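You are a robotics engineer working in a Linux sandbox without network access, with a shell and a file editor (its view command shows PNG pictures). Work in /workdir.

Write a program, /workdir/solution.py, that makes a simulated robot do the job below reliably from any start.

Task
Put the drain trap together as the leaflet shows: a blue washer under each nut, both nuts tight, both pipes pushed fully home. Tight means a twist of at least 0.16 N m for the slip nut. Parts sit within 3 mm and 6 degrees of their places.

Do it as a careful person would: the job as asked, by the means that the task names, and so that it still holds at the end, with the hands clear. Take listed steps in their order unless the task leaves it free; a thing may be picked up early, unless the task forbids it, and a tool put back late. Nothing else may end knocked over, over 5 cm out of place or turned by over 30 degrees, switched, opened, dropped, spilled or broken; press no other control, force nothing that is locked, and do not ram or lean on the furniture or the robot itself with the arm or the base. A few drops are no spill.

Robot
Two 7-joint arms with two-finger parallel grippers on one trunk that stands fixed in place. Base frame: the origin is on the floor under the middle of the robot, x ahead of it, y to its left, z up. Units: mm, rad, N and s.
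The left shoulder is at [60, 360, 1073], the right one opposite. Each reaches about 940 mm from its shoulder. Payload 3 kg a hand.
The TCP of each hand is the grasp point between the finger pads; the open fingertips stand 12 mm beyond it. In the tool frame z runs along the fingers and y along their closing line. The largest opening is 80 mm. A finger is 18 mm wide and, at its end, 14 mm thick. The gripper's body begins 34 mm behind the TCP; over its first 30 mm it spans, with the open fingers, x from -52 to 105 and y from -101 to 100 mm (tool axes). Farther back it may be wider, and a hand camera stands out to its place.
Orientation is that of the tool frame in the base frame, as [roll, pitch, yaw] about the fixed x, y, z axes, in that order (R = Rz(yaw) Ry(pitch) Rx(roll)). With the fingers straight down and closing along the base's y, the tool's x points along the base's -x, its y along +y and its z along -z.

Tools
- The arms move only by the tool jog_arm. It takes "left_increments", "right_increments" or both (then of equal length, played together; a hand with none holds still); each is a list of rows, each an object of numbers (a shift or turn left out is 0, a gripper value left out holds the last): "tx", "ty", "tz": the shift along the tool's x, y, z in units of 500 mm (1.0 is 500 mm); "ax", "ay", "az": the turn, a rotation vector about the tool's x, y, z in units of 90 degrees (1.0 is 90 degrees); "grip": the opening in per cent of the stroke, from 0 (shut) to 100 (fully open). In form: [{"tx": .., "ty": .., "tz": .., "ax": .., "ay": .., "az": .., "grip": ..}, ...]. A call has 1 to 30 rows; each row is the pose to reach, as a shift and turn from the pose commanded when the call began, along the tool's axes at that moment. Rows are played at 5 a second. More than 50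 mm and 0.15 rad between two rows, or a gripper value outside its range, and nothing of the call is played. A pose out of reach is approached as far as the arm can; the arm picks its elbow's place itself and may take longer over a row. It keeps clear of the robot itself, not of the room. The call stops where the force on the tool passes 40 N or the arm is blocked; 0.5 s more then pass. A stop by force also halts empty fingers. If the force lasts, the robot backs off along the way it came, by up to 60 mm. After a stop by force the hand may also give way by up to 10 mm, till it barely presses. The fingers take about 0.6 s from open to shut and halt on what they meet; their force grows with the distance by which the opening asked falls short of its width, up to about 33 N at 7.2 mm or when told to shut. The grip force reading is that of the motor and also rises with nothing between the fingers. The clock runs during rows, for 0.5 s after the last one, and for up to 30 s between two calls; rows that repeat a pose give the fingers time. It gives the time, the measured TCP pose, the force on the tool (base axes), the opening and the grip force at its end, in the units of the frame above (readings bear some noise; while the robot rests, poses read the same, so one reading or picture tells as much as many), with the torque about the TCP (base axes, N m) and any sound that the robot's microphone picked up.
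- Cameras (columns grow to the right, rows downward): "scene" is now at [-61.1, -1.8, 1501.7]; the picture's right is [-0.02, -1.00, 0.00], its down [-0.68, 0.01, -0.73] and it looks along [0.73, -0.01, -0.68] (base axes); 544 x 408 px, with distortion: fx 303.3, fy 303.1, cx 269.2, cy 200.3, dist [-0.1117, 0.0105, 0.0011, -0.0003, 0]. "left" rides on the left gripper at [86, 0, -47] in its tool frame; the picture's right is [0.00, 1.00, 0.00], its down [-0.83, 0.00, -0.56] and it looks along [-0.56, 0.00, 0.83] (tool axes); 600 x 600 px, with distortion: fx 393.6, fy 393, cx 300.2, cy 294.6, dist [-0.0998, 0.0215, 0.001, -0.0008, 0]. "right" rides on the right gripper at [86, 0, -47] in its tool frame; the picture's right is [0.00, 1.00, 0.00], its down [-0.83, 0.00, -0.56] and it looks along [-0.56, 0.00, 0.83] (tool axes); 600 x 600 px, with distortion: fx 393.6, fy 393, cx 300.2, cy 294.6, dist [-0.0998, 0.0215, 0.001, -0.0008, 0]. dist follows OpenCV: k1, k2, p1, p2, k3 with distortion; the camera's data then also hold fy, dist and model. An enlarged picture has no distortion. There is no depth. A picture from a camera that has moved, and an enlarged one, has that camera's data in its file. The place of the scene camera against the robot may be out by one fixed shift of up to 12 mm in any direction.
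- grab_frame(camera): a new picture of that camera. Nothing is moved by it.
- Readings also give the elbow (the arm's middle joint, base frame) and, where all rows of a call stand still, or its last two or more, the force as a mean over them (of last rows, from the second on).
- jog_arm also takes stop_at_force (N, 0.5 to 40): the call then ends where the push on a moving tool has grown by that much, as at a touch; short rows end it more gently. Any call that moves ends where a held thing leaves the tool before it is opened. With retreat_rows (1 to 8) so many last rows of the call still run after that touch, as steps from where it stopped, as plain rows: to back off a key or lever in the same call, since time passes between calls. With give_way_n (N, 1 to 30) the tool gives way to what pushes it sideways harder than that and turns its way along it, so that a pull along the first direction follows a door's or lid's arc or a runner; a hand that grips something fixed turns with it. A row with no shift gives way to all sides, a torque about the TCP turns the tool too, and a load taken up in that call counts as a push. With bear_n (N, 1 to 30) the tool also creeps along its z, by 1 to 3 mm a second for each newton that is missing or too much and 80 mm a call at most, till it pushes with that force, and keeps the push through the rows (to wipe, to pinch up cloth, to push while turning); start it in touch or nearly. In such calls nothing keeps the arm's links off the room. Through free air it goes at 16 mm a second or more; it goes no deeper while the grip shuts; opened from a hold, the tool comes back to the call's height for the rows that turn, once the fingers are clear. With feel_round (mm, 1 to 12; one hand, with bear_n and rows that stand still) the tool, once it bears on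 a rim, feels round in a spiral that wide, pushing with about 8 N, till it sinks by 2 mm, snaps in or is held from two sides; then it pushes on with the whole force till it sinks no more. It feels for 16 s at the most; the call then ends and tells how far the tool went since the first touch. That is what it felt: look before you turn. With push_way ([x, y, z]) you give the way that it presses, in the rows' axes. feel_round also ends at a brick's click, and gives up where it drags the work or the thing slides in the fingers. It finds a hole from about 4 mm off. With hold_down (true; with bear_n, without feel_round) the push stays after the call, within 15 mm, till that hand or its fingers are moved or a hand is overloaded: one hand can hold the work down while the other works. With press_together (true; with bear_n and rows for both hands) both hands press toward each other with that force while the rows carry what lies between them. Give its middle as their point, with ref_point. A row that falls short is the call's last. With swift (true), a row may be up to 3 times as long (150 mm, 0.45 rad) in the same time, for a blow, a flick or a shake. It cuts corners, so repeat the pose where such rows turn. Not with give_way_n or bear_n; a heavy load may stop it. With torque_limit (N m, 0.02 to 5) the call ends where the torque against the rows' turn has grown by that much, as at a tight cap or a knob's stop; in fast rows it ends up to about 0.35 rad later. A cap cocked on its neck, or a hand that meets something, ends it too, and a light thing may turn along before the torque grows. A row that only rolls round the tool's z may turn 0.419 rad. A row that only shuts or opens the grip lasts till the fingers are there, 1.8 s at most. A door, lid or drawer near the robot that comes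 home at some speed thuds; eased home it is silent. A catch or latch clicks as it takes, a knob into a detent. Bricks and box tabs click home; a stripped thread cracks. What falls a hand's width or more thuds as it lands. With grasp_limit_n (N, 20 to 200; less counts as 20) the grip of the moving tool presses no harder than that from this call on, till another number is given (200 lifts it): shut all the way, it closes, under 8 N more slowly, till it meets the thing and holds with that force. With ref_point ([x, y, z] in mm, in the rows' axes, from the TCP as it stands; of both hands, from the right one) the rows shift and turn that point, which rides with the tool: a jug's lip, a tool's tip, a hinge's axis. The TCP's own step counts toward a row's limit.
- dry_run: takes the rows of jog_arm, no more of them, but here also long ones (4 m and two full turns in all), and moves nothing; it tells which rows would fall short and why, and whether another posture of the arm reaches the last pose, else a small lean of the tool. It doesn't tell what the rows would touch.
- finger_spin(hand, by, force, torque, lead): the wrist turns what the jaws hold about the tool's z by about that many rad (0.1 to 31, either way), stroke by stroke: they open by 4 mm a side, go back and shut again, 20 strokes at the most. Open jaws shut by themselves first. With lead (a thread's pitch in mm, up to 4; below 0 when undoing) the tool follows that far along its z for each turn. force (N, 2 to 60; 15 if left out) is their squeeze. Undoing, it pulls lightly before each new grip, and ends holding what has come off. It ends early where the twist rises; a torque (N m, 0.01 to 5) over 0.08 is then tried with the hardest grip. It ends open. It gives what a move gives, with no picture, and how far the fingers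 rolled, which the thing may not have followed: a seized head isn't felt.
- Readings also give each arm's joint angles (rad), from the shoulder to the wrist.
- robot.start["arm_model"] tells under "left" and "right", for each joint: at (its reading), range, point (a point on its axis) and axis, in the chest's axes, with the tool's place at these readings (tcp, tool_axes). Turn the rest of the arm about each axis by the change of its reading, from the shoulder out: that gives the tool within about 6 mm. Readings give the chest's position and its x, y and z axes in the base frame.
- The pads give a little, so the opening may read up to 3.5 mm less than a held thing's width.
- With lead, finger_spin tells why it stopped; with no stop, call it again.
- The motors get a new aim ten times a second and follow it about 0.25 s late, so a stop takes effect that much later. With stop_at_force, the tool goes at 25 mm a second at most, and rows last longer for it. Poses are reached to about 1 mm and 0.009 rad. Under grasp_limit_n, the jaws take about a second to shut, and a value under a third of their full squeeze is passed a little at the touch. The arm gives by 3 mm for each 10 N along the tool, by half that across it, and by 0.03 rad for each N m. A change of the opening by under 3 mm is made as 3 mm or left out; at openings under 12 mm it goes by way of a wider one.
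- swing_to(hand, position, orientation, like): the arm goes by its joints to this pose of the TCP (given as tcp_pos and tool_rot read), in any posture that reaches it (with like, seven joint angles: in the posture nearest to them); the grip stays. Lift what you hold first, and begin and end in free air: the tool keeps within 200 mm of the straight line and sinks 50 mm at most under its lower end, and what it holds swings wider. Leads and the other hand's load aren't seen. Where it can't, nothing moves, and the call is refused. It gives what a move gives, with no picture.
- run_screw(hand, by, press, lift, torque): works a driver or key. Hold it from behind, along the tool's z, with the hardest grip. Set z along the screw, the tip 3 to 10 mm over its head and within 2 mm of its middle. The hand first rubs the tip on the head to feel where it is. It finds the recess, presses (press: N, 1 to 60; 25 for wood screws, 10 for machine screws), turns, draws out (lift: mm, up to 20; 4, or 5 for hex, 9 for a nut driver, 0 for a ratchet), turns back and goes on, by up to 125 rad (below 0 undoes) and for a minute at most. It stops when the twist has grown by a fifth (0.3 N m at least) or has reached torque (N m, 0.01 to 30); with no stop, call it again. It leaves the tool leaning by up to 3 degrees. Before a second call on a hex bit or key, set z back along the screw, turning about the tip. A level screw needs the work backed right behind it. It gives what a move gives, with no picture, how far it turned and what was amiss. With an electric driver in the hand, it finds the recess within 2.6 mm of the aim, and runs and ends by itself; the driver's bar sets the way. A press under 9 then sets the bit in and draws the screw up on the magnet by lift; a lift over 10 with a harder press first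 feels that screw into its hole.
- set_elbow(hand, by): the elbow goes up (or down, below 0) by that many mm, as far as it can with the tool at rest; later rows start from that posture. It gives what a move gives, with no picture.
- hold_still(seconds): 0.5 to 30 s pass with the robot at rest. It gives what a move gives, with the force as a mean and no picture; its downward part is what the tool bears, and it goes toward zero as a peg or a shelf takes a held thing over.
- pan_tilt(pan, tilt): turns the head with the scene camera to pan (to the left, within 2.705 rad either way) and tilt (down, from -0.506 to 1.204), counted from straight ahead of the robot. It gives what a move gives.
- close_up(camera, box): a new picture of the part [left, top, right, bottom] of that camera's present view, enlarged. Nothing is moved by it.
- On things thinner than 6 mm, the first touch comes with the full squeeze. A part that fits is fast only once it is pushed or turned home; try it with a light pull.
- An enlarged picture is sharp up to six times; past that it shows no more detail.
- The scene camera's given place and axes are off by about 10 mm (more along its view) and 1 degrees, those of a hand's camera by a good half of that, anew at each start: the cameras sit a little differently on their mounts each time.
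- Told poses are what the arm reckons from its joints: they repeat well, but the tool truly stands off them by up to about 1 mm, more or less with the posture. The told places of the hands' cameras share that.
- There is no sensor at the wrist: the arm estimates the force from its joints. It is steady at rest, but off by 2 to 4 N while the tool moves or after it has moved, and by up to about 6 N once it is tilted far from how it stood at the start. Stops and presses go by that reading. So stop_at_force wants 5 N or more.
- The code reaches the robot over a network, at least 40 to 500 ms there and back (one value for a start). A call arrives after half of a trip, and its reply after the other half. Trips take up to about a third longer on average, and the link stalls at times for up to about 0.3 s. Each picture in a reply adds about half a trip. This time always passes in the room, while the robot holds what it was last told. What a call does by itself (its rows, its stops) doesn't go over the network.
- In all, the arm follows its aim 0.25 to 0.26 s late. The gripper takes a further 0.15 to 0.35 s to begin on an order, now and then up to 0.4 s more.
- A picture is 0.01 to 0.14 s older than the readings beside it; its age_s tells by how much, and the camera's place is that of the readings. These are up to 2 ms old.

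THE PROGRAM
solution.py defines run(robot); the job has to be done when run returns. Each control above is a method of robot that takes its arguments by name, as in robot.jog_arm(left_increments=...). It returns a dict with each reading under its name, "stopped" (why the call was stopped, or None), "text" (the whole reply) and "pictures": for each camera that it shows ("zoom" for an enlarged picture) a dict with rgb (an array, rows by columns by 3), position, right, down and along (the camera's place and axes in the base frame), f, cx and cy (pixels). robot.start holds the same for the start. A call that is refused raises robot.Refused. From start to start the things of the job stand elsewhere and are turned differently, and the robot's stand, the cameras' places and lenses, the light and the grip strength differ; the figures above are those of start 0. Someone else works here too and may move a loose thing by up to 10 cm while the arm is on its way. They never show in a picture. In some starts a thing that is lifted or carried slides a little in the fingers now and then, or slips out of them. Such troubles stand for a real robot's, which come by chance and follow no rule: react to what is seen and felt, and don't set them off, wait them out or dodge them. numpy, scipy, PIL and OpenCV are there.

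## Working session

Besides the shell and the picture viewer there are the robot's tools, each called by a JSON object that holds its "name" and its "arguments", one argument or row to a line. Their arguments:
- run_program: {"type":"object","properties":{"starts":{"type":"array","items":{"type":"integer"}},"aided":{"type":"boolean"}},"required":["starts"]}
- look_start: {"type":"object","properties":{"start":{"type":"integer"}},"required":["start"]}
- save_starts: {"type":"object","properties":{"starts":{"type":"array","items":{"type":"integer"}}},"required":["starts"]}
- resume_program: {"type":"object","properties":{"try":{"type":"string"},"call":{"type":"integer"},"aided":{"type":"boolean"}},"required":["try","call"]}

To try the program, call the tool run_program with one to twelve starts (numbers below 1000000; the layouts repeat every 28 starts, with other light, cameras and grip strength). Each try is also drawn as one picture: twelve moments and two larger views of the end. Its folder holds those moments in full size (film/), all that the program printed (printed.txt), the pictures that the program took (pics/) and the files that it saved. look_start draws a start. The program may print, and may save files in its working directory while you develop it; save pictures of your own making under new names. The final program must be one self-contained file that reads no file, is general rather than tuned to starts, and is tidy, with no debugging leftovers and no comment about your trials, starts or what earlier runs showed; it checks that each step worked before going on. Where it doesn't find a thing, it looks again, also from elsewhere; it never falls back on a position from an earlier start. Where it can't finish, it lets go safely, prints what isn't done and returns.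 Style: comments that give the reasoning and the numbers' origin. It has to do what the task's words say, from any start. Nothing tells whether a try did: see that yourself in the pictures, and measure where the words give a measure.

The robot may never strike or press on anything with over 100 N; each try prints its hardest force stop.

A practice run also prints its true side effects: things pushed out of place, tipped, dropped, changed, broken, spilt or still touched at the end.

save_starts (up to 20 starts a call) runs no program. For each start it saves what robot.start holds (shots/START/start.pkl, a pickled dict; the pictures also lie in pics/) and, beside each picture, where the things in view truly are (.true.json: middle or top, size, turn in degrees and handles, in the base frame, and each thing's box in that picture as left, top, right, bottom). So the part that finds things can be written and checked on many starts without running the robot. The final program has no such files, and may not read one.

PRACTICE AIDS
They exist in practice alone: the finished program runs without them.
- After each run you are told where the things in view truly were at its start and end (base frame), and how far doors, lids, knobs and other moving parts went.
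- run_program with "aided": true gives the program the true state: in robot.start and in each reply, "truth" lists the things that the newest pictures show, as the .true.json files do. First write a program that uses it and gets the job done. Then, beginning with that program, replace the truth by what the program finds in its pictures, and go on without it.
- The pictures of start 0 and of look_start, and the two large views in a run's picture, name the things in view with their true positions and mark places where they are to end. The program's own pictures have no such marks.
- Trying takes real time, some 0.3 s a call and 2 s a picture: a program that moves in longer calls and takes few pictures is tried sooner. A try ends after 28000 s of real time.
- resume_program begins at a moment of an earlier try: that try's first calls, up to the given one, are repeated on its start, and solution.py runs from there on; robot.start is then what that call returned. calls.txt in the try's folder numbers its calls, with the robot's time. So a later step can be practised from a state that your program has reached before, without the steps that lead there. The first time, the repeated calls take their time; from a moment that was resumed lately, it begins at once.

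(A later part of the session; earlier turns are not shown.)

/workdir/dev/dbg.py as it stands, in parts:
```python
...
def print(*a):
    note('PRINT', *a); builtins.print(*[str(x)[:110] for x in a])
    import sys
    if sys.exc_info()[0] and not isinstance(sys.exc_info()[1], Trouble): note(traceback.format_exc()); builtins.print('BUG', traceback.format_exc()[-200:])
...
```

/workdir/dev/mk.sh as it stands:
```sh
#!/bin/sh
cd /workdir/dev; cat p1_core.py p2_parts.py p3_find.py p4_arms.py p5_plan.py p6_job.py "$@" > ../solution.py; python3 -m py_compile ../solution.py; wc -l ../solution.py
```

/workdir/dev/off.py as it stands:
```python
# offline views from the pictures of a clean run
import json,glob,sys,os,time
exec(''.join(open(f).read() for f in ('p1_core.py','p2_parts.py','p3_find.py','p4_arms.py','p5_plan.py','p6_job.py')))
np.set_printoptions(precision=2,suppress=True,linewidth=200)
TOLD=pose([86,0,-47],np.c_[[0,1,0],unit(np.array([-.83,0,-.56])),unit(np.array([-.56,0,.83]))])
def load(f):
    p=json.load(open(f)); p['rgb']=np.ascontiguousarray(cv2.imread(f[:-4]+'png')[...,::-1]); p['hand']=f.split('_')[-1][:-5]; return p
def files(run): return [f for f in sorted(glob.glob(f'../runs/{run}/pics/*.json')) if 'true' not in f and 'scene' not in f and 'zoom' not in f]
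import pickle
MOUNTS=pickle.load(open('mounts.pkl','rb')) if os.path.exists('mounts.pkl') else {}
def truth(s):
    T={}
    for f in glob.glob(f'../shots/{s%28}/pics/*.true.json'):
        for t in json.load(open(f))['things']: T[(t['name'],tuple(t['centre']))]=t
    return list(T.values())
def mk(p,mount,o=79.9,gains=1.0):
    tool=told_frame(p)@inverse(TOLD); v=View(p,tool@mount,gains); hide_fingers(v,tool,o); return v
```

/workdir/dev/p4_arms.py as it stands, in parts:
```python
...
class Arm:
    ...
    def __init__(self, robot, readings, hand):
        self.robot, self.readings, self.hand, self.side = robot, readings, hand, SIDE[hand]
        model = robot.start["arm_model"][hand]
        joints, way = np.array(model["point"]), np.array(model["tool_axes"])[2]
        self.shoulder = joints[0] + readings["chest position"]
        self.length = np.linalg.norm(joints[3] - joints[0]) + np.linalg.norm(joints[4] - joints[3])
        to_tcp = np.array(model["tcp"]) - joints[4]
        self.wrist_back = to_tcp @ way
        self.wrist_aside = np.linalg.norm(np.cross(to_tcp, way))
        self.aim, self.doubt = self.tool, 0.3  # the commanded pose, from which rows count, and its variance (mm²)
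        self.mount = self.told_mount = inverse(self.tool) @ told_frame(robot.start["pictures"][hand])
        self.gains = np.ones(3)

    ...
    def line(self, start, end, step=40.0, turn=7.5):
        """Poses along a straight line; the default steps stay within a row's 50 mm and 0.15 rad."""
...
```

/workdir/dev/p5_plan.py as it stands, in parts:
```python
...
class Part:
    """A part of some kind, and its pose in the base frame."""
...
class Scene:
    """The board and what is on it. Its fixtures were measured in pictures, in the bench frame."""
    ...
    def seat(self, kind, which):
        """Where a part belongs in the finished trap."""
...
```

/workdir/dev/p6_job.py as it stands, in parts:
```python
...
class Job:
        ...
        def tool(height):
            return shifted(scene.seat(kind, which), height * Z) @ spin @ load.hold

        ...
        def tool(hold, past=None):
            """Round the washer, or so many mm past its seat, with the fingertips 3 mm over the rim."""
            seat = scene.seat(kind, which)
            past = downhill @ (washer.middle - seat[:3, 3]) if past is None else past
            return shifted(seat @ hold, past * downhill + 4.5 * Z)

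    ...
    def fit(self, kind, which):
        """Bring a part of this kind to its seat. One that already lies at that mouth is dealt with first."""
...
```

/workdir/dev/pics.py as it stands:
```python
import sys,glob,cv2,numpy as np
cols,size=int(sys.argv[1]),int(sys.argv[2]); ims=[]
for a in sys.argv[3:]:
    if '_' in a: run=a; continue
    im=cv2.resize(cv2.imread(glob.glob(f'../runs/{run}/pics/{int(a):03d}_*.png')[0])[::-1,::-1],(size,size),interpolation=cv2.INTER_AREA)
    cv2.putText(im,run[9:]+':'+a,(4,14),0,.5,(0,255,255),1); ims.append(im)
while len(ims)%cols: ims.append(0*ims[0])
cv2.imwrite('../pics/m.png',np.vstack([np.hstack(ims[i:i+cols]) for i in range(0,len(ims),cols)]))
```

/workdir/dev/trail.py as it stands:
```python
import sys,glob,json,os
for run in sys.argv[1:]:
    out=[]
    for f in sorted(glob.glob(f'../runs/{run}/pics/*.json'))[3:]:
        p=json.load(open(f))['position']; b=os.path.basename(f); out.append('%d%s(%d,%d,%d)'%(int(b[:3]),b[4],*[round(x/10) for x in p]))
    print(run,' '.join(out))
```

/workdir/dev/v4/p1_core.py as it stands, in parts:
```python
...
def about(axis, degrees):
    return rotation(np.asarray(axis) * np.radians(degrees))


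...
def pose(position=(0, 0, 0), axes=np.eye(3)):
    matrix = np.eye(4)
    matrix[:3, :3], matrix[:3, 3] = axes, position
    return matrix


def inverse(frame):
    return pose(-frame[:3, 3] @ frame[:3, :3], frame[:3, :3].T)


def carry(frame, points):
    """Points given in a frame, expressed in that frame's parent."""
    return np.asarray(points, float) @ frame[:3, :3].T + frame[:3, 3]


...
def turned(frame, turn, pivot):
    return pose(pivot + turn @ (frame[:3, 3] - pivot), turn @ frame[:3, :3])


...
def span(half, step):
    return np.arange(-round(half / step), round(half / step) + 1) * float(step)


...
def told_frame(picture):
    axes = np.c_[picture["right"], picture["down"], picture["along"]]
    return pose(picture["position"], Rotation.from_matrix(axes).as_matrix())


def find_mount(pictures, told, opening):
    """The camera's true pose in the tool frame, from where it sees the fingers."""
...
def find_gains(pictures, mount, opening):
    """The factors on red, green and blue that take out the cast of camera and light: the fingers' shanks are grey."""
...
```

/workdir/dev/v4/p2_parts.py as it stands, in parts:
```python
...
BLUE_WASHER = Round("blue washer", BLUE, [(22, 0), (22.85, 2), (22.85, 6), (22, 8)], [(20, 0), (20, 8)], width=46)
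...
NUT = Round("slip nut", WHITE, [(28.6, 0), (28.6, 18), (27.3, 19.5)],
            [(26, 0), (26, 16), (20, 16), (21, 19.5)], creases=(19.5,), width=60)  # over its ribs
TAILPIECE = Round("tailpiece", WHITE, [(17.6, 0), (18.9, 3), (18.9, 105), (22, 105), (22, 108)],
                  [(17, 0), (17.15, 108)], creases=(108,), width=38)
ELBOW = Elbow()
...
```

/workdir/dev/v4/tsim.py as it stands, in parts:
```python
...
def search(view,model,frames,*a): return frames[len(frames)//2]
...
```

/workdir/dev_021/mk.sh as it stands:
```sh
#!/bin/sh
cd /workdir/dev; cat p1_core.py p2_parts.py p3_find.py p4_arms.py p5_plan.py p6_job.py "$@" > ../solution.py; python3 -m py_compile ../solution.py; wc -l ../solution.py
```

```bash
cd /workdir/dev; python trail.py 050_start169 050_start160 050_start170
```

```text
050_start169 3l(54,25,119) 4r(54,-25,119) 9l(64,40,119) 10r(64,-40,119) 13r(73,-31,115) 15l(73,44,115) 21l(59,1,86) 23l(59,1,83) 28l(59,1,86) 32l(73,9,96) 34l(73,9,94) 37l(73,9,93) 43l(73,9,97) 47l(58,21,86) 50l(58,21,83) 54l(58,21,86) 58l(70,14,99) 60l(70,14,97) 63l(70,14,96) 69l(71,14,100) 73l(60,10,86) 75l(60,10,83) 80l(60,10,86) 84l(73,9,97) 86l(73,9,95) 88l(73,9,93) 94l(73,9,97) 99r(78,-8,95) 101r(78,-8,92) 157r(77,-8,95) 162l(64,-10,84) 164l(64,-10,81) 168l(64,-10,84) 172l(70,14,98) 174l(70,14,96) 176l(70,14,95) 181l(70,14,98) 185l(73,5,102) 187l(73,5,99) 220l(73,5,101) 223l(65,24,91) 225l(65,24,88) 230l(65,24,91) 234l(69,15,107) 236l(70,14,106) 238l(70,14,104) 243l(70,14,105) 248r(80,-26,92) 250r(81,-25,90) 254r(81,-26,92) 258r(88,-14,87) 263r(88,-36,87) 266r(79,-14,105) 269r(79,-14,103) 271r(79,-14,101) 275r(79,-14,101) 279r(79,-13,102) 283r(79,-13,103) 287r(79,-13,103) 292r(79,-12,104) 305r(54,-16,119) 308l(54,29,119) 310l(73,44,114) 312r(73,-31,115) 315r(82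,-22,88) 318r(82,-22,85) 325r(54,-16,119) 327l(54,29,119) 329l(73,44,114) 331r(73,-31,115) 335r(82,-22,88) 337r(82,-22,85) 341r(82,-22,88) 348r(61,-7,101) 355l(56,19,105) 361l(62,18,98) 367r(62,-5,99) 372r(79,-14,103) 374r(79,-14,101) 376r(79,-14,100) 381r(79,-14,100) 384r(79,-22,83) 386r(79,-22,80) 390r(79,-22,83) 399r(79,-22,82) 401r(79,-22,80) 405r(79,-22,83) 408r(71,6,104) 410r(71,6,102) 412r(71,6,101) 417r(71,6,105) 420r(79,-14,101)
050_start160 3l(54,25,119) 4r(54,-25,119) 9l(64,40,119) 10r(65,-40,119) 13r(73,-46,115) 15l(73,28,115) 21r(59,-2,88) 23r(60,-2,85) 28r(60,-2,88) 32r(72,-17,98) 34r(72,-17,96) 36r(72,-17,94) 42r(72,-17,99) 46r(58,-22,87) 49r(58,-22,84) 53r(58,-22,87) 57r(71,-7,100) 60r(71,-7,98) 62r(71,-7,97) 68r(71,-7,101) 72r(55,6,87) 74r(55,5,84) 79r(55,6,87) 83r(73,-19,98) 85r(73,-19,97) 87r(73,-19,95) 93r(73,-19,99) 97r(85,-20,99) 99r(85,-20,96) 140r(84,-20,98) 144r(64,-29,86) 146r(64,-29,83) 150r(64,-29,86) 153r(70,-7,100) 155r(71,-7,98) 158r(71,-7,96) 163r(71,-7,100) 167r(78,-13,100) 169r(78,-13,97) 202r(77,-13,99) 206l(63,23,90) 209l(63,23,86) 213l(63,23,89) 216l(71,1,106) 218l(71,1,104) 220l(71,1,102) 226l(71,1,103) 230r(81,-41,92) 232r(81,-41,89) 236r(81,-41,92) 240r(79,-29,105) 242r(79,-29,103) 244r(79,-29,101) 249r(79,-29,102) 253r(54,-13,86) 257r(54,-31,119) 259l(54,14,119) 261r(74,-46,115) 263l(74,29,115) 268r(59,-12,86) 270r(59,-12,83) 274r(59,-12,86) 277r(71,-7,108) 279r(71,-7,106) 282r(71,-7,104) 287r(71,-7,108) 290r(79,-29,101)
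050_start170 3l(54,25,119) 4r(54,-25,119) 9l(65,40,119) 10r(64,-39,119) 14l(73,43,115) 16r(73,-31,115) 21l(58,20,86) 24l(58,20,83) 28l(58,20,86) 32l(73,9,96) 35l(73,9,94) 37l(73,9,93) 43l(73,9,97) 47l(59,-1,88) 50l(59,-1,85) 54l(59,-1,88) 58l(71,14,101) 61l(71,14,99) 63l(71,14,97) 69l(71,14,102) 73l(53,26,86) 75l(53,26,83) 80l(53,26,86) 87l(54,29,119) 90r(54,-16,119) 92r(73,-31,115) 94l(73,44,115) 99l(64,21,87) 101l(64,21,84) 105l(64,21,87) 109l(73,9,97) 111l(73,9,95) 113l(73,9,93) 119l(73,9,97) 124r(77,-8,96) 126r(78,-8,92) 180r(77,-8,95) 185l(64,-12,84) 187l(64,-12,81) 191l(64,-12,84) 194l(70,14,98) 196l(70,14,96) 199l(70,14,95) 204l(70,14,98) 207l(73,5,102) 209l(73,5,99) 242l(72,6,101) 246l(79,29,91) 248l(79,29,88) 252l(79,29,91) 256l(79,16,87) 261l(77,39,88) 264l(70,14,106) 267l(70,14,104) 269l(70,14,102) 274l(70,14,103) 278r(80,-25,92) 280r(81,-26,90) 284r(81,-26,92) 288r(79,-14,105) 290r(79,-14,103) 292r(79,-14,101) 297r(78,-14,102) 302l(76,30,87) 304l(76,30,84) 308l(76,30,87) 311l(71,14,108) 313l(71,14,106) 315l(71,14,105) 320l(71,14,109) 324r(79,-14,101)
```

```bash
cd /workdir/dev; python pics.py 6 270 050_start169 84 157 172 220 417 420 254 263 266 271 292 312 318 341 361 367 376 390 050_start160 83 140 153 202 287 290
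```

```text
(no output)
```

View /workdir/pics/m.png

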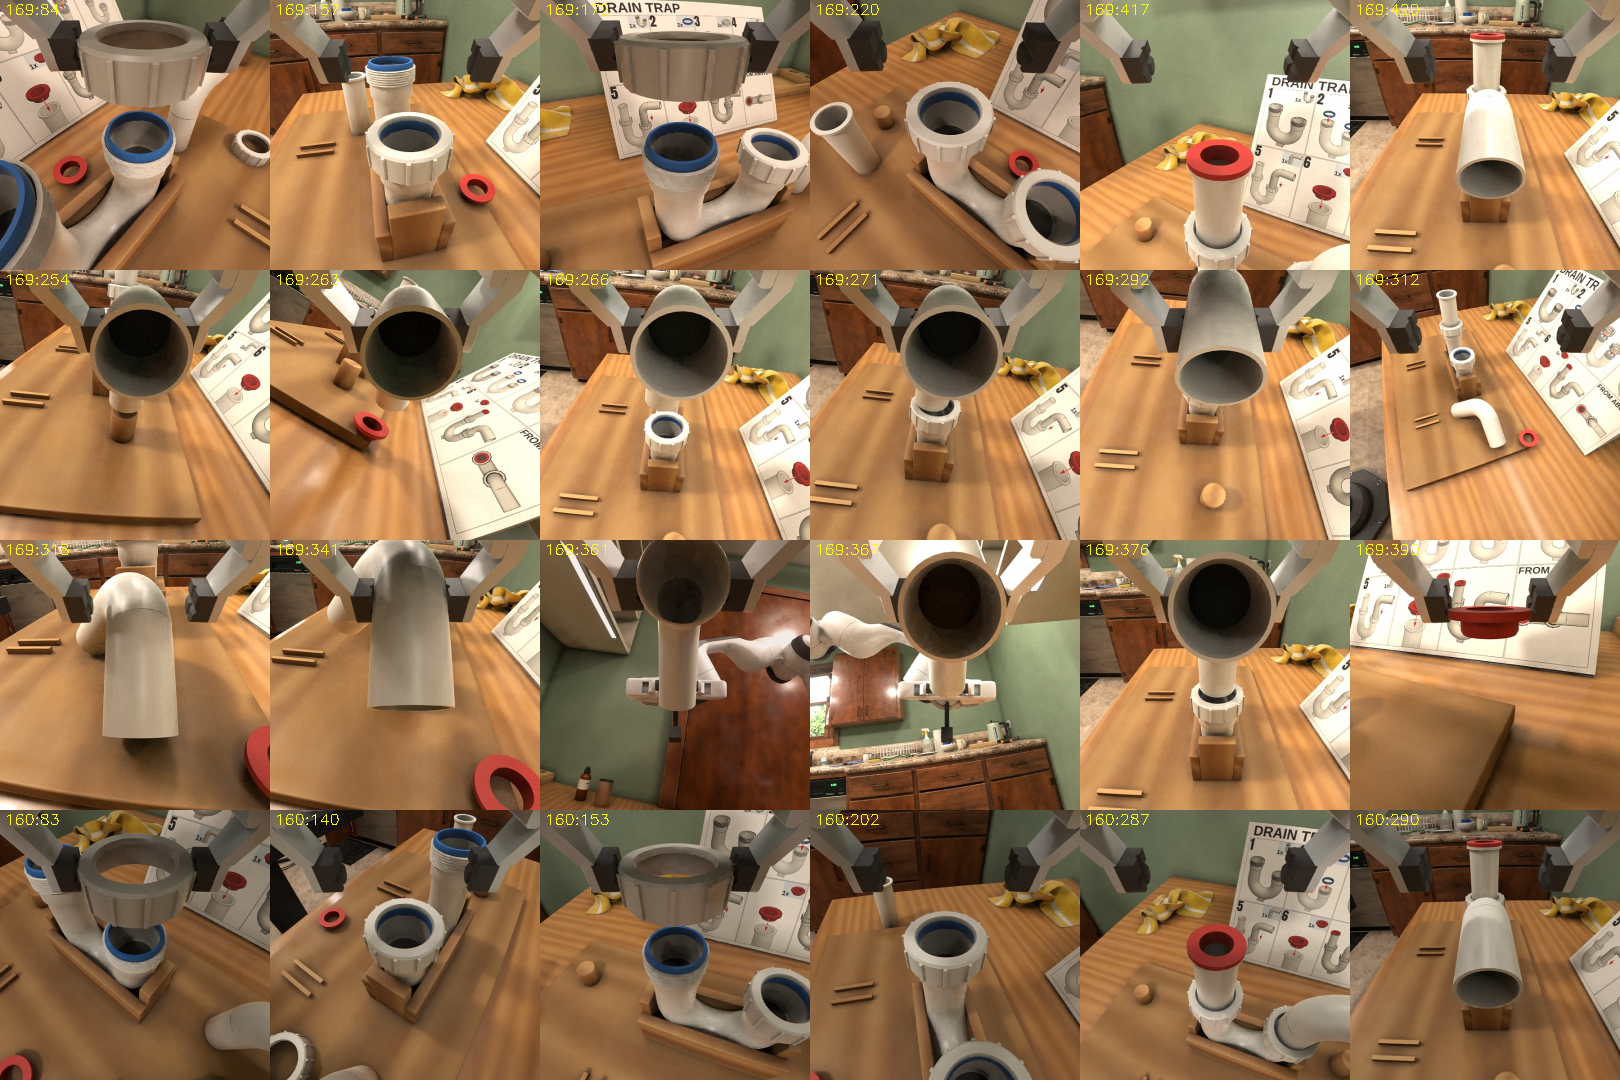

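```bash
cd /workdir/dev; cat telb.py | head -30; python - <<'E'
import cv2,numpy as np,glob
ims=[]
for run,ns in (('050_start169',(254,266,269,271,275,279,283,287)),('050_start170',(284,288,290,292))):
  for n in ns:
    im=cv2.imread(glob.glob(f'../runs/{run}/pics/{n}_*.png')[0])[::-1,::-1]
    im=cv2.resize(im[220:420,200:400],(400,400),interpolation=cv2.INTER_CUBIC); cv2.putText(im,run[9:]+':%d'%n,(4,14),0,.5,(0,255,255),1); ims.append(im)
cv2.imwrite('../pics/m.png',np.vstack([np.hstack(ims[i:i+4]) for i in (0,4,8)]))
E
sed -n '/^def find_in_hand/,$p' p3_find.py
```

```text
import re,glob,sys,numpy as np
def rows(f):
    for l in open(f):
        m=re.match(r'\s+(\d+) \S+ (\S+) ([lr]) .*?\[([-\d., ]+)\] y(\S+) t(\S+) .* E \[([-\d., ]+)\]',l)
        if m:
            s=1 if m[3]=='l' else -1; p=np.array(eval(m[4])); e=np.array(eval(m[7])); sh=np.array([60,360*s,1073]); d=(p-sh)[:2]; d/=np.linalg.norm(d)
            yield int(m[1]),m[2],m[3],p.round(),m[5],m[6],round(s*(e[1]-sh[1])),round(s*((e-sh)[:2]@[-d[1],d[0]]))
for f in sorted(glob.glob(f'../runs/{sys.argv[1]}*/log.txt')):
    for h in 'lr': print(f[8:-8],h,' '.join(('P' if 'park' in r[1] else 'T' if 'tuck' in r[1] else '')+'%d/%d'%r[6:] for r in rows(f) if r[2]==h))
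def find_in_hand(view, tool, part, scene):
    """The pose and share of a held part, which can slide between the pads and turn about their closing line."""
    model, pivot = outline([part], scene.parts), (inverse(part.frame) @ tool)[:3, 3]
    loose = [2, 2, 2, 4, 4, 0 if part.kind.symmetric else 4]
    frame, share = fit([view], model, part.frame, loose, pivot=pivot)
    # The farther a pose is from the expected one, the better it has to fit; the far ones are tried last.
    for swings, slides, handicap in ((span(27, 9), span(12, 1), 0.03), (span(63, 9), span(24, 1.5), 0.1)):
        for swing in swings:
            frames = [turned(part.frame, about(tool[:3, 1], swing + more), tool[:3, 3]) for more in span(3, 3)]
            slid = search(view, model, frames, grid(slides, [0], slides) @ tool[:3, :3].T, 3.0)
            slid, seen = fit([view], model, slid, loose, pivot=pivot)
            if seen - handicap > share:
                frame, share = slid, seen - handicap
        if share > 0.7:
            break
    return frame, share
```

View /workdir/pics/m.png

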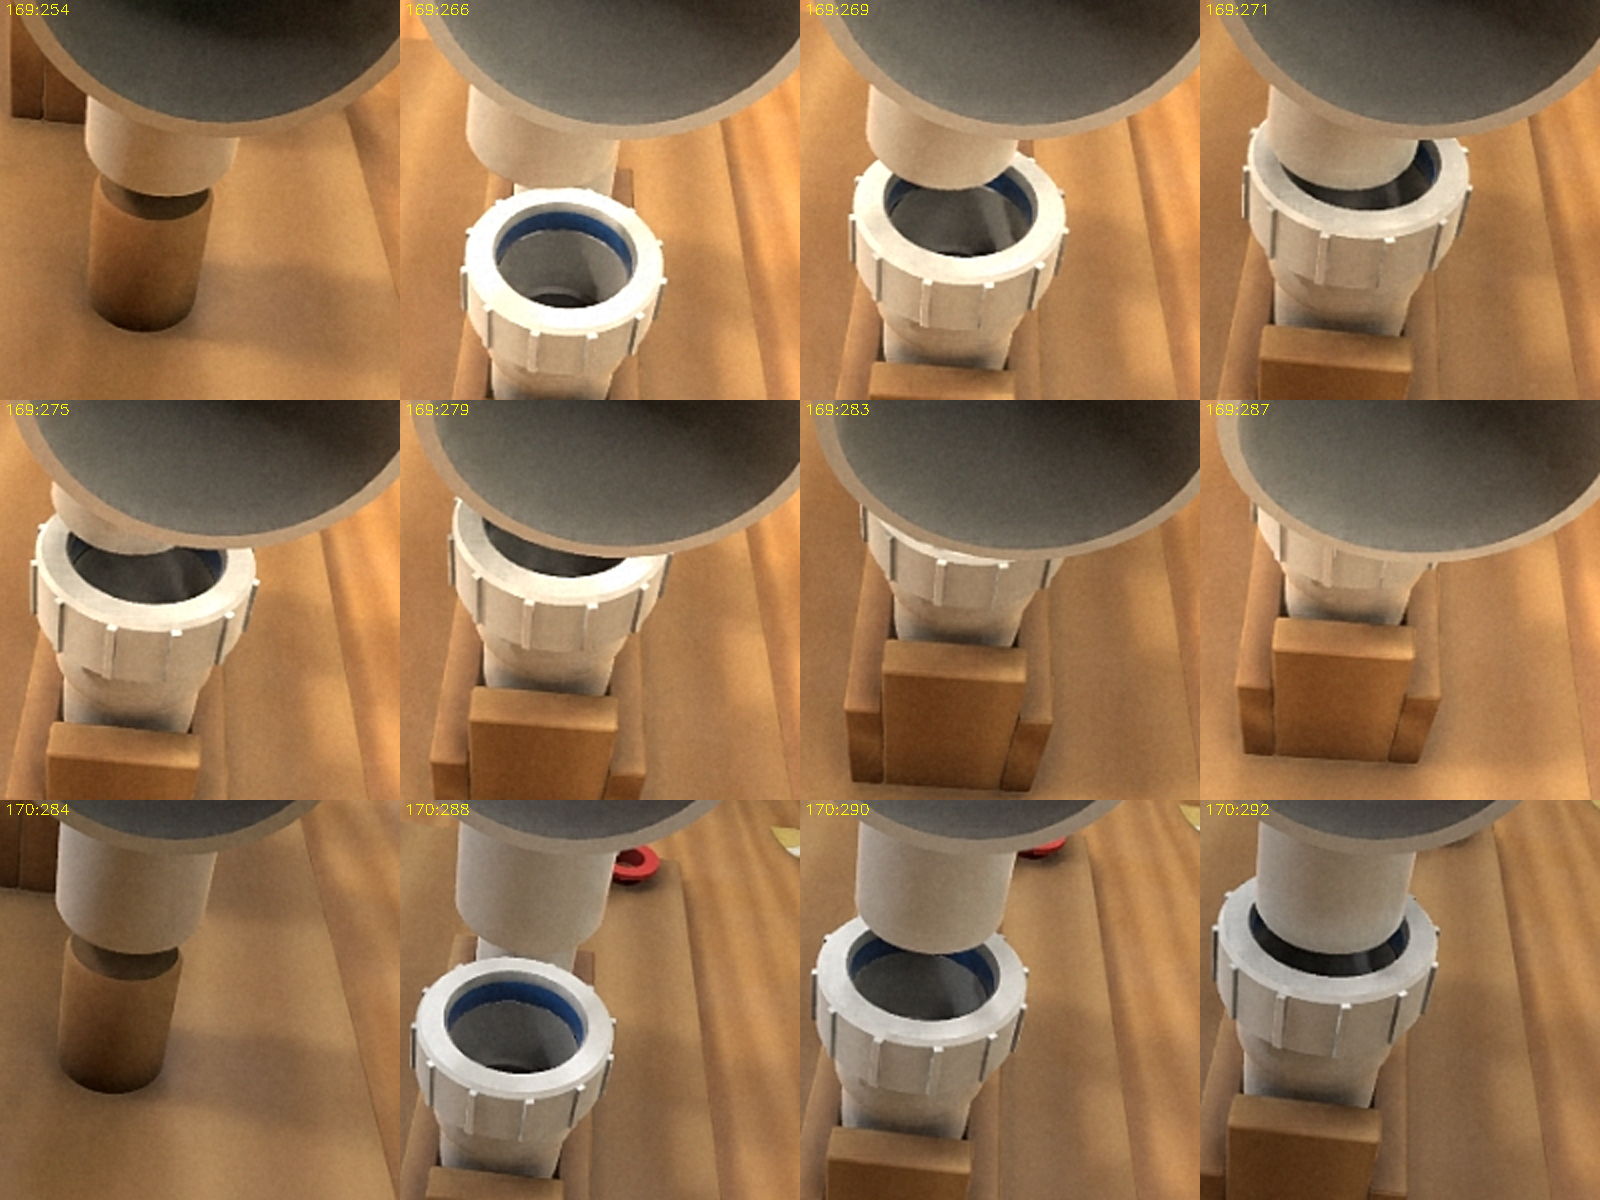

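```bash
cd /workdir/dev; mkdir -p v5; cp p[1-6]_*.py v5/; python - <<'E'
def sub(f,a,b):
    s=open(f).read(); assert s.count(a)==1,(f,a,s.count(a)); open(f,'w').write(s.replace(a,b))
sub('p3_find.py','''        if share > 0.7:
            break
    return frame, share
''','''        if share > 0.7:
            break
    if part.kind is ELBOW:  # it can also roll between the pads, which shows only at its far end
        i = np.linalg.norm(carry(frame, ELBOW.line) - tool[:3, 3], axis=1).argmin()
        frames = [frame @ turned(pose(), about(ELBOW.ways[i], roll), ELBOW.line[i]) for roll in span(12, 0.5)]
        (_, before), (rolled, seen) = (fit([view], model, guess, loose, pivot=pivot)
                                       for guess in (frame, search(view, model, frames, np.zeros((1, 3)), 3.0)))
        if seen > before + 0.03:
            frame, share = rolled, share + seen - before
    return frame, share
''')
E
cat > troll.py <<'E'
exec(open('off.py').read())
new=find_in_hand; s=open('v5/p3_find.py').read(); exec(s[s.index('def find_in_hand'):]); old=find_in_hand
Y0=[15,65,65,15,115,65,-85,65,115,-35,15,15,-35,65,15,15,-85,15,65,115,-85,15,-85,15,115,15,15,65]
_a=np.arcsin(0.562); TOLD=pose([85.75,0,-47.5],np.array([[0,1,0],[-np.cos(_a),0,-np.sin(_a)],[-np.sin(_a),0,np.cos(_a)]]).T)
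for run in sys.argv[1:]:
    y0=Y0[int(run[9:])%28]; F=[f for f in files(run) if 'right' in f]; ps=[load(f) for f in F[:3]]; M,sh=find_mount(ps,TOLD,79.9); G=find_gains(ps,M,79.9)
    pos=np.array([json.load(open(f))['position'] for f in F]); near=np.flatnonzero(np.linalg.norm(pos-[807,y0-325,920],axis=1)<14); i0=near[1]
    sc=Scene(pose([793,y0,758]))
    for k,w in ((BLUE_WASHER,'low'),(BLUE_WASHER,'high'),(NUT,'low'),(NUT,'high'),(TAILPIECE,'high')): sc.stacks[w].append(Part(k,sc.seat(k,w)))
    H={}
    for i in range(i0,i0+6):
        p=load(F[i]); tool=told_frame(p)@inverse(TOLD); v=mk(p,M,37,G); line=run[9:]+' '+os.path.basename(F[i])[:3]
        for f in (old,new):
            fr=tool@H[f] if f in H else pose([813,y0-159,808],about(Z,-90)@about(Y,3))
            fr,sh=f(v,tool,Part(ELBOW,fr),sc); H[f]=inverse(tool)@fr; line+='  %s %.2f'%(H[f][:3,3].round(1),sh)
        print(line,flush=True)
        if i>i0+1 and abs(pos[i][2]-1010)<8: break
E
export OMP_NUM_THREADS=1; python troll.py 050_start169 050_start170 050_start167 050_start161 050_start162 050_start156 > ro_a.txt 2>&1 & python troll.py 050_start174 046_start146 046_start141 046_start139 046_start142 050_start160 > ro_b.txt 2>&1; wait; cat ro_a.txt ro_b.txt
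```

```text
169 254  [-32.3  12.6 112. ] 0.94  [-32.3  12.6 112. ] 0.94
169 258  [-30.6  12.1 112.8] 0.93  [-30.6  16.9 112.1] 0.98
169 263  [-33.6  10.7 112. ] 0.92  [-34.   16.9 111.1] 0.98
169 266  [-33.7  11.  111.9] 0.91  [-33.9  17.6 111. ] 0.96
169 269  [-33.8  13.3 111.6] 0.93  [-34.   17.7 110.9] 0.98
169 271  [-33.8  13.4 111.6] 0.89  [-33.9  17.5 111. ] 0.98
170 284  [-34.3  14.9 111. ] 0.95  [-34.3  14.9 111. ] 0.95
170 288  [-34.2  15.  111.1] 0.97  [-34.2  15.  111.1] 0.97
170 290  [-34.2  15.  111. ] 0.97  [-34.2  15.  111. ] 0.97
170 292  [-34.3  15.  111. ] 0.98  [-34.3  15.  111. ] 0.98
167 255  [-33.   16.7 111.3] 0.95  [-33.   16.7 111.3] 0.95
167 258  [-33.1  16.9 111.3] 0.97  [-33.1  16.9 111.3] 0.97
167 264  [-34.9  17.5 110.6] 0.95  [-34.9  17.5 110.6] 0.95
167 267  [-34.9  17.5 110.7] 0.99  [-34.9  17.5 110.7] 0.99
167 269  [-34.9  17.5 110.6] 0.97  [-34.9  17.5 110.6] 0.97
167 271  [-34.7  17.6 110.7] 0.97  [-34.7  17.6 110.7] 0.97
161 277  [-33.2   0.1 112.8] 0.92  [-33.2   0.1 112.8] 0.92
161 281  [-33.2   0.1 112.8] 0.97  [-33.2   0.1 112.8] 0.97
161 283  [-33.3   0.  112.7] 0.97  [-33.3   0.  112.7] 0.97
161 285  [-33.5   0.  112.6] 0.96  [-33.5   0.  112.6] 0.96
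162 253  [-31.3  -1.3 113.2] 0.98  [-31.3  -1.3 113.2] 0.98
162 257  [-31.6  -1.3 113.4] 0.98  [-31.6  -1.3 113.4] 0.98
162 259  [-31.6  -1.2 113.2] 0.96  [-31.6  -1.2 113.2] 0.96
162 261  [-31.6  -1.2 113. ] 0.95  [-31.6  -1.2 113. ] 0.95
156 244  [-31.4  -0.2 112.5] 0.96  [-31.4  -0.2 112.5] 0.96
156 248  [-31.6  -0.2 112.4] 0.97  [-31.6  -0.2 112.4] 0.97
156 250  [-31.6  -0.2 112.4] 0.97  [-31.6  -0.2 112.4] 0.97
156 252  [-31.7  -0.3 112.4] 0.96  [-31.7  -0.3 112.4] 0.96
174 240  [-32.5   0.2 113. ] 0.94  [-32.5   0.2 113. ] 0.94
174 244  [-32.7   0.1 113. ] 0.93  [-32.7   0.1 113. ] 0.93
174 249  [-32.8   0.2 112.9] 0.88  [-32.8   0.2 112.9] 0.88
174 252  [-32.8   0.  112.9] 0.95  [-32.8   0.  112.9] 0.95
174 254  [-32.8   0.  112.9] 0.95  [-32.8   0.  112.9] 0.95
174 257  [-33.1  -0.1 112.8] 0.95  [-33.1  -0.1 112.8] 0.95
146 238  [-32.7  -0.7 112.2] 0.92  [-32.7  -0.7 112.2] 0.92
146 242  [-32.5  -0.6 112.4] 0.94  [-32.5  -0.6 112.4] 0.94
146 247  [-32.8  -0.3 112.4] 0.96  [-32.8  -0.3 112.4] 0.96
146 250  [-33.2  -0.3 112. ] 0.95  [-33.2  -0.3 112. ] 0.95
146 252  [-33.2  -0.4 112.1] 0.95  [-33.2  -0.4 112.1] 0.95
146 254  [-33.2  -0.5 112.1] 0.96  [-33.2  -0.5 112.1] 0.96
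141 252  [-32.3  17.1 111.6] 0.91  [-32.3  17.1 111.6] 0.91
141 256  [-32.6  17.1 111.4] 0.95  [-32.6  17.1 111.4] 0.95
141 261  [-32.9  17.  111.3] 0.99  [-32.9  17.  111.3] 0.99
141 264  [-32.6  17.5 111.4] 0.96  [-32.6  17.5 111.4] 0.96
141 267  [-32.5  17.5 111.4] 0.97  [-32.5  17.5 111.4] 0.97
141 269  [-32.5  17.5 111.5] 0.94  [-32.5  17.5 111.5] 0.94
139 252  [-32.9  15.3 111.9] 0.93  [-32.9  15.3 111.9] 0.93
139 255  [-32.8  15.3 112.1] 0.94  [-32.8  15.3 112.1] 0.94
139 261  [-35.6  17.  110.9] 0.88  [-35.6  17.  110.9] 0.88
139 264  [-35.7  17.2 110.7] 0.94  [-35.7  17.2 110.7] 0.94
139 266  [-35.7  17.1 110.8] 0.93  [-35.7  17.1 110.8] 0.93
139 268  [-35.6  17.  110.8] 0.89  [-35.6  17.  110.8] 0.89
142 275  [-32.9  16.2 111.7] 0.94  [-32.9  16.2 111.7] 0.94
142 278  [-32.8  16.2 111.7] 0.95  [-32.8  16.2 111.7] 0.95
142 280  [-32.9  16.2 111.7] 0.98  [-32.9  16.2 111.7] 0.98
142 282  [-32.9  16.2 111.6] 0.96  [-32.9  16.2 111.6] 0.96
160 236  [-32.4   0.6 112.8] 0.93  [-32.4   0.6 112.8] 0.93
160 240  [-32.4   0.6 112.8] 0.97  [-32.4   0.6 112.8] 0.97
160 242  [-32.5   0.7 112.8] 0.95  [-32.5   0.7 112.8] 0.95
160 244  [-32.4   0.6 112.8] 0.96  [-32.4   0.6 112.8] 0.96
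```

```bash
cd /workdir/dev; ./mk.sh; awk 'length>120' ../solution.py; cp ../solution.py clean_v6.py; diff clean_v5.py clean_v6.py; grep -nE "open\(|pickle|truth|imwrite|note\(" ../solution.py
```

```text
2052 ../solution.py
759a760,766
>     if part.kind is ELBOW:  # it can also roll between the pads, which shows only at its far end
>         i = np.linalg.norm(carry(frame, ELBOW.line) - tool[:3, 3], axis=1).argmin()
>         frames = [frame @ turned(pose(), about(ELBOW.ways[i], roll), ELBOW.line[i]) for roll in span(12, 0.5)]
>         (_, before), (rolled, seen) = (fit([view], model, guess, loose, pivot=pivot)
>                                        for guess in (frame, search(view, model, frames, np.zeros((1, 3)), 3.0)))
>         if seen > before + 0.03:
>             frame, share = rolled, share + seen - before
1131:        def in_the_open(tool):
1140:        first, last = in_the_open(arm.aim), in_the_open(end)
```

{"name": "run_program", "arguments": {
  "starts": [168,171,172,176,177,179,180,181,186,191,194,197]
}}

```text
start 168: the program ran to its end; ended at 640 s after 272 calls; force stops 0; side effects: none; picture: runs/051_start168/film.png
truly, at the start (base frame, mm): slip washer middle [668.0, 125.0, 770.0], turned -90.0 degrees; slip washer middle [668.0, -95.0, 770.0], turned -90.0 degrees; flanged tailpiece middle [844.0, 198.0, 812.0], turned -80.0 degrees; outlet elbow middle [813.0, -185.0, 815.0], turned -90.0 degrees; flange washer middle [607.0, 224.0, 764.0], turned 95.0 degrees; slip nut middle [678.0, 225.0, 768.0], turned -90.0 degrees; slip nut middle [738.0, -182.0, 768.0], turned -122.0 degrees; trap bend middle [793.0, 15.0, 832.0], turned -90.0 degrees
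truly, at the end (base frame, mm): slip washer middle [793.0, 61.0, 907.0], turned -95.0 degrees; slip washer middle [793.0, -30.0, 877.0], turned -90.0 degrees; flanged tailpiece middle [793.0, 61.0, 930.0], turned -85.0 degrees; outlet elbow middle [794.0, -70.0, 902.0], turned -90.0 degrees; flange washer middle [793.0, 61.0, 982.0], turned 85.0 degrees; slip nut middle [793.0, 60.0, 905.0], turned -100.0 degrees; slip nut middle [793.0, -30.0, 875.0], turned -83.0 degrees
the slip nut is no longer where it was seen
The trap is together.

start 171: the program ran to its end; ended at 582 s after 258 calls; force stops 0; side effects: none; picture: runs/051_start171/film.png
truly, at the start (base frame, mm): slip washer middle [668.0, 125.0, 770.0], turned -90.0 degrees; slip washer middle [668.0, -95.0, 770.0], turned -90.0 degrees; flanged tailpiece middle [829.0, 264.0, 812.0], turned -7.0 degrees; outlet elbow middle [813.0, -185.0, 815.0], turned -90.0 degrees; flange washer middle [600.0, 47.0, 764.0], turned -31.0 degrees; slip nut middle [678.0, 225.0, 768.0], turned -90.0 degrees; slip nut middle [701.0, -187.0, 768.0], turned -77.0 degrees; trap bend middle [793.0, 15.0, 832.0], turned -90.0 degrees
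truly, at the end (base frame, mm): slip washer middle [793.0, -30.0, 877.0], turned -108.0 degrees; slip washer middle [794.0, 61.0, 907.0], turned -75.0 degrees; flanged tailpiece middle [793.0, 61.0, 930.0], turned -19.0 degrees; outlet elbow middle [793.0, -70.0, 902.0], turned -90.0 degrees; flange washer middle [794.0, 61.0, 982.0], turned -17.0 degrees; slip nut middle [793.0, 60.0, 905.0], turned -93.0 degrees; slip nut middle [793.0, -30.0, 875.0], turned -57.0 degrees
The trap is together.

start 172: the program ran to its end; ended at 544 s after 238 calls; force stops 0; side effects: none; picture: runs/051_start172/film.png
truly, at the start (base frame, mm): slip washer middle [668.0, 225.0, 770.0], turned -90.0 degrees; slip washer middle [668.0, 5.0, 770.0], turned -90.0 degrees; flanged tailpiece middle [779.0, 346.0, 812.0], turned 169.0 degrees; outlet elbow middle [813.0, -85.0, 815.0], turned -90.0 degrees; flange washer middle [602.0, 62.0, 764.0], turned 162.0 degrees; slip nut middle [631.0, 297.0, 768.0], turned 105.0 degrees; slip nut middle [735.0, -14.0, 768.0], turned -89.0 degrees
truly, at the end (base frame, mm): slip washer middle [793.0, 160.0, 907.0], turned -101.0 degrees; slip washer middle [793.0, 70.0, 877.0], turned -100.0 degrees; flanged tailpiece middle [794.0, 160.0, 930.0], turned 154.0 degrees; outlet elbow middle [793.0, 30.0, 902.0], turned -90.0 degrees; flange washer middle [794.0, 160.0, 982.0], turned 171.0 degrees; slip nut middle [793.0, 70.0, 875.0], turned 59.0 degrees; slip nut middle [793.0, 160.0, 905.0], turned -119.0 degrees; steel brush cup middle [853.0, -510.0, 782.0], turned 0.0 degrees
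The trap is together.

start 176: the program ran to its end; ended at 566 s after 235 calls; force stops 0; side effects: none; picture: runs/051_start176/film.png
truly, at the start (base frame, mm): slip washer middle [668.0, 225.0, 770.0], turned -90.0 degrees; slip washer middle [668.0, 5.0, 770.0], turned -90.0 degrees; flanged tailpiece middle [755.0, 314.0, 812.0], turned 119.0 degrees; outlet elbow middle [813.0, -85.0, 815.0], turned -90.0 degrees; flange washer middle [654.0, 82.0, 764.0], turned -123.0 degrees; slip nut middle [582.0, 251.0, 763.0], turned 68.0 degrees; slip nut middle [745.0, -87.0, 768.0], turned 75.0 degrees; trap bend middle [793.0, 115.0, 832.0], turned -90.0 degrees
truly, at the end (base frame, mm): slip washer middle [794.0, 70.0, 877.0], turned -118.0 degrees; slip washer middle [794.0, 161.0, 907.0], turned -87.0 degrees; flanged tailpiece middle [794.0, 161.0, 930.0], turned 101.0 degrees; outlet elbow middle [793.0, 30.0, 902.0], turned -90.0 degrees; flange washer middle [793.0, 161.0, 982.0], turned -119.0 degrees; slip nut middle [793.0, 70.0, 875.0], turned 23.0 degrees; slip nut middle [793.0, 160.0, 905.0], turned 62.0 degrees; steel brush cup middle [853.0, -510.0, 782.0], turned 0.0 degrees
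The trap is together.

start 177: the program ran to its end; ended at 663 s after 248 calls; force stops 0; side effects: none; picture: runs/051_start177/film.png
truly, at the start (base frame, mm): slip washer middle [668.0, 75.0, 770.0], turned -90.0 degrees; slip washer middle [668.0, -145.0, 770.0], turned -90.0 degrees; flanged tailpiece middle [736.0, 87.0, 812.0], turned -176.0 degrees; outlet elbow middle [813.0, -235.0, 815.0], turned -90.0 degrees; flange washer middle [695.0, -11.0, 764.0], turned -169.0 degrees; slip nut middle [600.0, 114.0, 768.0], turned -178.0 degrees; slip nut middle [744.0, -197.0, 768.0], turned 14.0 degrees; trap bend middle [793.0, -35.0, 832.0], turned -90.0 degrees; trap board middle [743.0, -35.0, 789.0], turned -90.0 degrees
truly, at the end (base frame, mm): slip washer middle [793.0, 11.0, 907.0], turned -76.0 degrees; slip washer middle [794.0, -80.0, 877.0], turned -77.0 degrees; flanged tailpiece middle [793.0, 11.0, 930.0], turned 173.0 degrees; outlet elbow middle [794.0, -120.0, 902.0], turned -90.0 degrees; flange washer middle [793.0, 11.0, 982.0], turned -172.0 degrees; slip nut middle [793.0, -80.0, 875.0], turned -169.0 degrees; slip nut middle [793.0, 10.0, 905.0], turned 33.0 degrees
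The trap is together.

start 179: the program ran to its end; ended at 756 s after 330 calls; force stops 0; side effects: none; picture: runs/051_start179/film.png
truly, at the start (base frame, mm): slip washer middle [668.0, 125.0, 770.0], turned -90.0 degrees; slip washer middle [668.0, -95.0, 770.0], turned -90.0 degrees; flanged tailpiece middle [841.0, 159.0, 812.0], turned -62.0 degrees; outlet elbow middle [813.0, -185.0, 815.0], turned -90.0 degrees; flange washer middle [666.0, 54.0, 764.0], turned -169.0 degrees; slip nut middle [594.0, 232.0, 768.0], turned 64.0 degrees; slip nut middle [684.0, -208.0, 768.0], turned 156.0 degrees; trap bend middle [793.0, 15.0, 832.0], turned -90.0 degrees; trap board middle [743.0, 15.0, 789.0], turned -90.0 degrees
truly, at the end (base frame, mm): slip washer middle [793.0, 59.0, 907.0], turned -77.0 degrees; slip washer middle [793.0, -30.0, 877.0], turned -90.0 degrees; flanged tailpiece middle [793.0, 59.0, 930.0], turned -25.0 degrees; outlet elbow middle [793.0, -71.0, 902.0], turned -90.0 degrees; flange washer middle [793.0, 59.0, 982.0], turned -144.0 degrees; slip nut middle [793.0, -30.0, 875.0], turned 53.0 degrees; slip nut middle [793.0, 60.0, 905.0], turned 149.0 degrees
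the right hand did not get through: stopped in row 9 (right hand): the held thing left the tool; the commanded pose is now the measured one
the left hand did not get through: stopped in row 10 (left hand): the held thing left the tool; the commanded pose is now the measured one
the red washer had to be fetched with the tailpiece
The trap is together.

start 180: the program ran to its end; ended at 614 s after 266 calls; force stops 0; side effects: none; picture: runs/051_start180/film.png
truly, at the start (base frame, mm): slip washer middle [668.0, 75.0, 770.0], turned -90.0 degrees; slip washer middle [668.0, -145.0, 770.0], turned -90.0 degrees; flanged tailpiece middle [836.0, 245.0, 794.0], turned -28.0 degrees; outlet elbow middle [813.0, -235.0, 815.0], turned -90.0 degrees; flange washer middle [687.0, -18.0, 764.0], turned 169.0 degrees; slip nut middle [678.0, 175.0, 768.0], turned -90.0 degrees; slip nut middle [738.0, -156.0, 768.0], turned -98.0 degrees; trap bend middle [793.0, -35.0, 832.0], turned -90.0 degrees; trap board middle [743.0, -35.0, 789.0], turned -90.0 degrees
truly, at the end (base frame, mm): slip washer middle [794.0, 10.0, 907.0], turned -91.0 degrees; slip washer middle [793.0, -80.0, 877.0], turned -85.0 degrees; flanged tailpiece middle [794.0, 11.0, 930.0], turned -52.0 degrees; outlet elbow middle [792.0, -120.0, 902.0], turned -90.0 degrees; flange washer middle [794.0, 11.0, 982.0], turned 164.0 degrees; slip nut middle [793.0, 10.0, 905.0], turned -105.0 degrees; slip nut middle [793.0, -80.0, 875.0], turned -72.0 degrees
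the red washer is no longer where it was seen
The trap is together.

start 181: the program ran to its end; ended at 657 s after 257 calls; force stops 0; side effects: none; picture: runs/051_start181/film.png
truly, at the start (base frame, mm): slip washer middle [668.0, 175.0, 770.0], turned -90.0 degrees; slip washer middle [668.0, -45.0, 770.0], turned -90.0 degrees; flanged tailpiece middle [715.0, 314.0, 812.0], turned -139.0 degrees; outlet elbow middle [813.0, -135.0, 815.0], turned -90.0 degrees; flange washer middle [697.0, 83.0, 764.0], turned 76.0 degrees; slip nut middle [599.0, 187.0, 768.0], turned -96.0 degrees; slip nut middle [739.0, -159.0, 768.0], turned 151.0 degrees
truly, at the end (base frame, mm): slip washer middle [793.0, 20.0, 877.0], turned -113.0 degrees; slip washer middle [794.0, 110.0, 907.0], turned -71.0 degrees; flanged tailpiece middle [793.0, 110.0, 930.0], turned -159.0 degrees; outlet elbow middle [793.0, -20.0, 902.0], turned -90.0 degrees; flange washer middle [793.0, 110.0, 982.0], turned 55.0 degrees; slip nut middle [793.0, 20.0, 875.0], turned -130.0 degrees; slip nut middle [793.0, 110.0, 905.0], turned 149.0 degrees
The trap is together.

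start 186: the program ran to its end; ended at 628 s after 255 calls; force stops 0; side effects: none; picture: runs/051_start186/film.png
truly, at the start (base frame, mm): slip washer middle [668.0, 175.0, 770.0], turned -90.0 degrees; slip washer middle [668.0, -45.0, 770.0], turned -90.0 degrees; flanged tailpiece middle [753.0, 178.0, 812.0], turned 91.0 degrees; outlet elbow middle [813.0, -135.0, 815.0], turned -90.0 degrees; flange washer middle [600.0, 101.0, 764.0], turned 121.0 degrees; slip nut middle [632.0, 268.0, 768.0], turned -119.0 degrees; slip nut middle [723.0, -122.0, 768.0], turned -116.0 degrees; trap bend middle [793.0, 65.0, 832.0], turned -90.0 degrees
truly, at the end (base frame, mm): slip washer middle [793.0, 110.0, 907.0], turned -78.0 degrees; slip washer middle [793.0, 20.0, 877.0], turned -106.0 degrees; flanged tailpiece middle [794.0, 110.0, 930.0], turned 86.0 degrees; outlet elbow middle [793.0, -20.0, 902.0], turned -90.0 degrees; flange washer middle [794.0, 110.0, 982.0], turned 123.0 degrees; slip nut middle [793.0, 20.0, 875.0], turned -162.0 degrees; slip nut middle [793.0, 110.0, 905.0], turned -114.0 degrees
The trap is together.

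start 191: the program ran to its end; ended at 711 s after 259 calls; force stops 0; side effects: none; picture: runs/051_start191/film.png
truly, at the start (base frame, mm): slip washer middle [668.0, 125.0, 770.0], turned -90.0 degrees; slip washer middle [668.0, -95.0, 770.0], turned -90.0 degrees; flanged tailpiece middle [741.0, 250.0, 812.0], turned 87.0 degrees; outlet elbow middle [813.0, -185.0, 815.0], turned -90.0 degrees; flange washer middle [707.0, 47.0, 764.0], turned 18.0 degrees; slip nut middle [583.0, 27.0, 763.0], turned 157.0 degrees; slip nut middle [749.0, -146.0, 768.0], turned 179.0 degrees; trap bend middle [793.0, 15.0, 832.0], turned -90.0 degrees; trap board middle [743.0, 15.0, 789.0], turned -90.0 degrees
truly, at the end (base frame, mm): slip washer middle [793.0, 60.0, 907.0], turned -90.0 degrees; slip washer middle [793.0, -30.0, 877.0], turned -90.0 degrees; flanged tailpiece middle [793.0, 60.0, 930.0], turned 81.0 degrees; outlet elbow middle [794.0, -70.0, 902.0], turned -90.0 degrees; flange washer middle [793.0, 61.0, 982.0], turned 1.0 degrees; slip nut middle [793.0, -30.0, 875.0], turned 29.0 degrees; slip nut middle [793.0, 60.0, 905.0], turned -162.0 degrees
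The trap is together.

start 194: the program ran to its end; ended at 692 s after 274 calls; force stops 0; side effects: none; picture: runs/051_start194/film.png
truly, at the start (base frame, mm): slip washer middle [668.0, 125.0, 770.0], turned -90.0 degrees; slip washer middle [668.0, -95.0, 770.0], turned -90.0 degrees; flanged tailpiece middle [734.0, 133.0, 812.0], turned 25.0 degrees; outlet elbow middle [813.0, -185.0, 815.0], turned -90.0 degrees; flange washer middle [613.0, -28.0, 764.0], turned -10.0 degrees; slip nut middle [583.0, 91.0, 764.0], turned 153.0 degrees; slip nut middle [678.0, -195.0, 768.0], turned -90.0 degrees
truly, at the end (base frame, mm): slip washer middle [794.0, 60.0, 907.0], turned -67.0 degrees; slip washer middle [793.0, -30.0, 877.0], turned -90.0 degrees; flanged tailpiece middle [794.0, 60.0, 930.0], turned 23.0 degrees; outlet elbow middle [794.0, -70.0, 902.0], turned -90.0 degrees; flange washer middle [794.0, 60.0, 982.0], turned 9.0 degrees; slip nut middle [793.0, 60.0, 905.0], turned 25.0 degrees; slip nut middle [793.0, -30.0, 875.0], turned -63.0 degrees
the slip nut has slid to the fingertips
The trap is together.

start 197: the program ran to its end; ended at 696 s after 275 calls; force stops 0; side effects: none; picture: runs/051_start197/film.png
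truly, at the start (base frame, mm): slip washer middle [668.0, 175.0, 770.0], turned -90.0 degrees; slip washer middle [668.0, -45.0, 770.0], turned -90.0 degrees; flanged tailpiece middle [743.0, 225.0, 812.0], turned 0.0 degrees; outlet elbow middle [813.0, -135.0, 815.0], turned -90.0 degrees; flange washer middle [888.0, 44.0, 764.0], turned 177.0 degrees; slip nut middle [694.0, 107.0, 768.0], turned 93.0 degrees; slip nut middle [715.0, -160.0, 768.0], turned 34.0 degrees; trap bend middle [793.0, 65.0, 832.0], turned -90.0 degrees; trap board middle [743.0, 65.0, 789.0], turned -90.0 degrees
truly, at the end (base frame, mm): slip washer middle [793.0, 110.0, 907.0], turned -90.0 degrees; slip washer middle [793.0, 20.0, 877.0], turned -109.0 degrees; flanged tailpiece middle [794.0, 110.0, 930.0], turned -8.0 degrees; outlet elbow middle [792.0, -20.0, 902.0], turned -91.0 degrees; flange washer middle [794.0, 109.0, 982.0], turned -170.0 degrees; slip nut middle [793.0, 20.0, 875.0], turned 35.0 degrees; slip nut middle [793.0, 110.0, 905.0], turned 49.0 degrees
The trap is together.
```

```bash
cd /workdir; cmp solution.py dev/clean_v6.py && echo same
```

```text
same
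```

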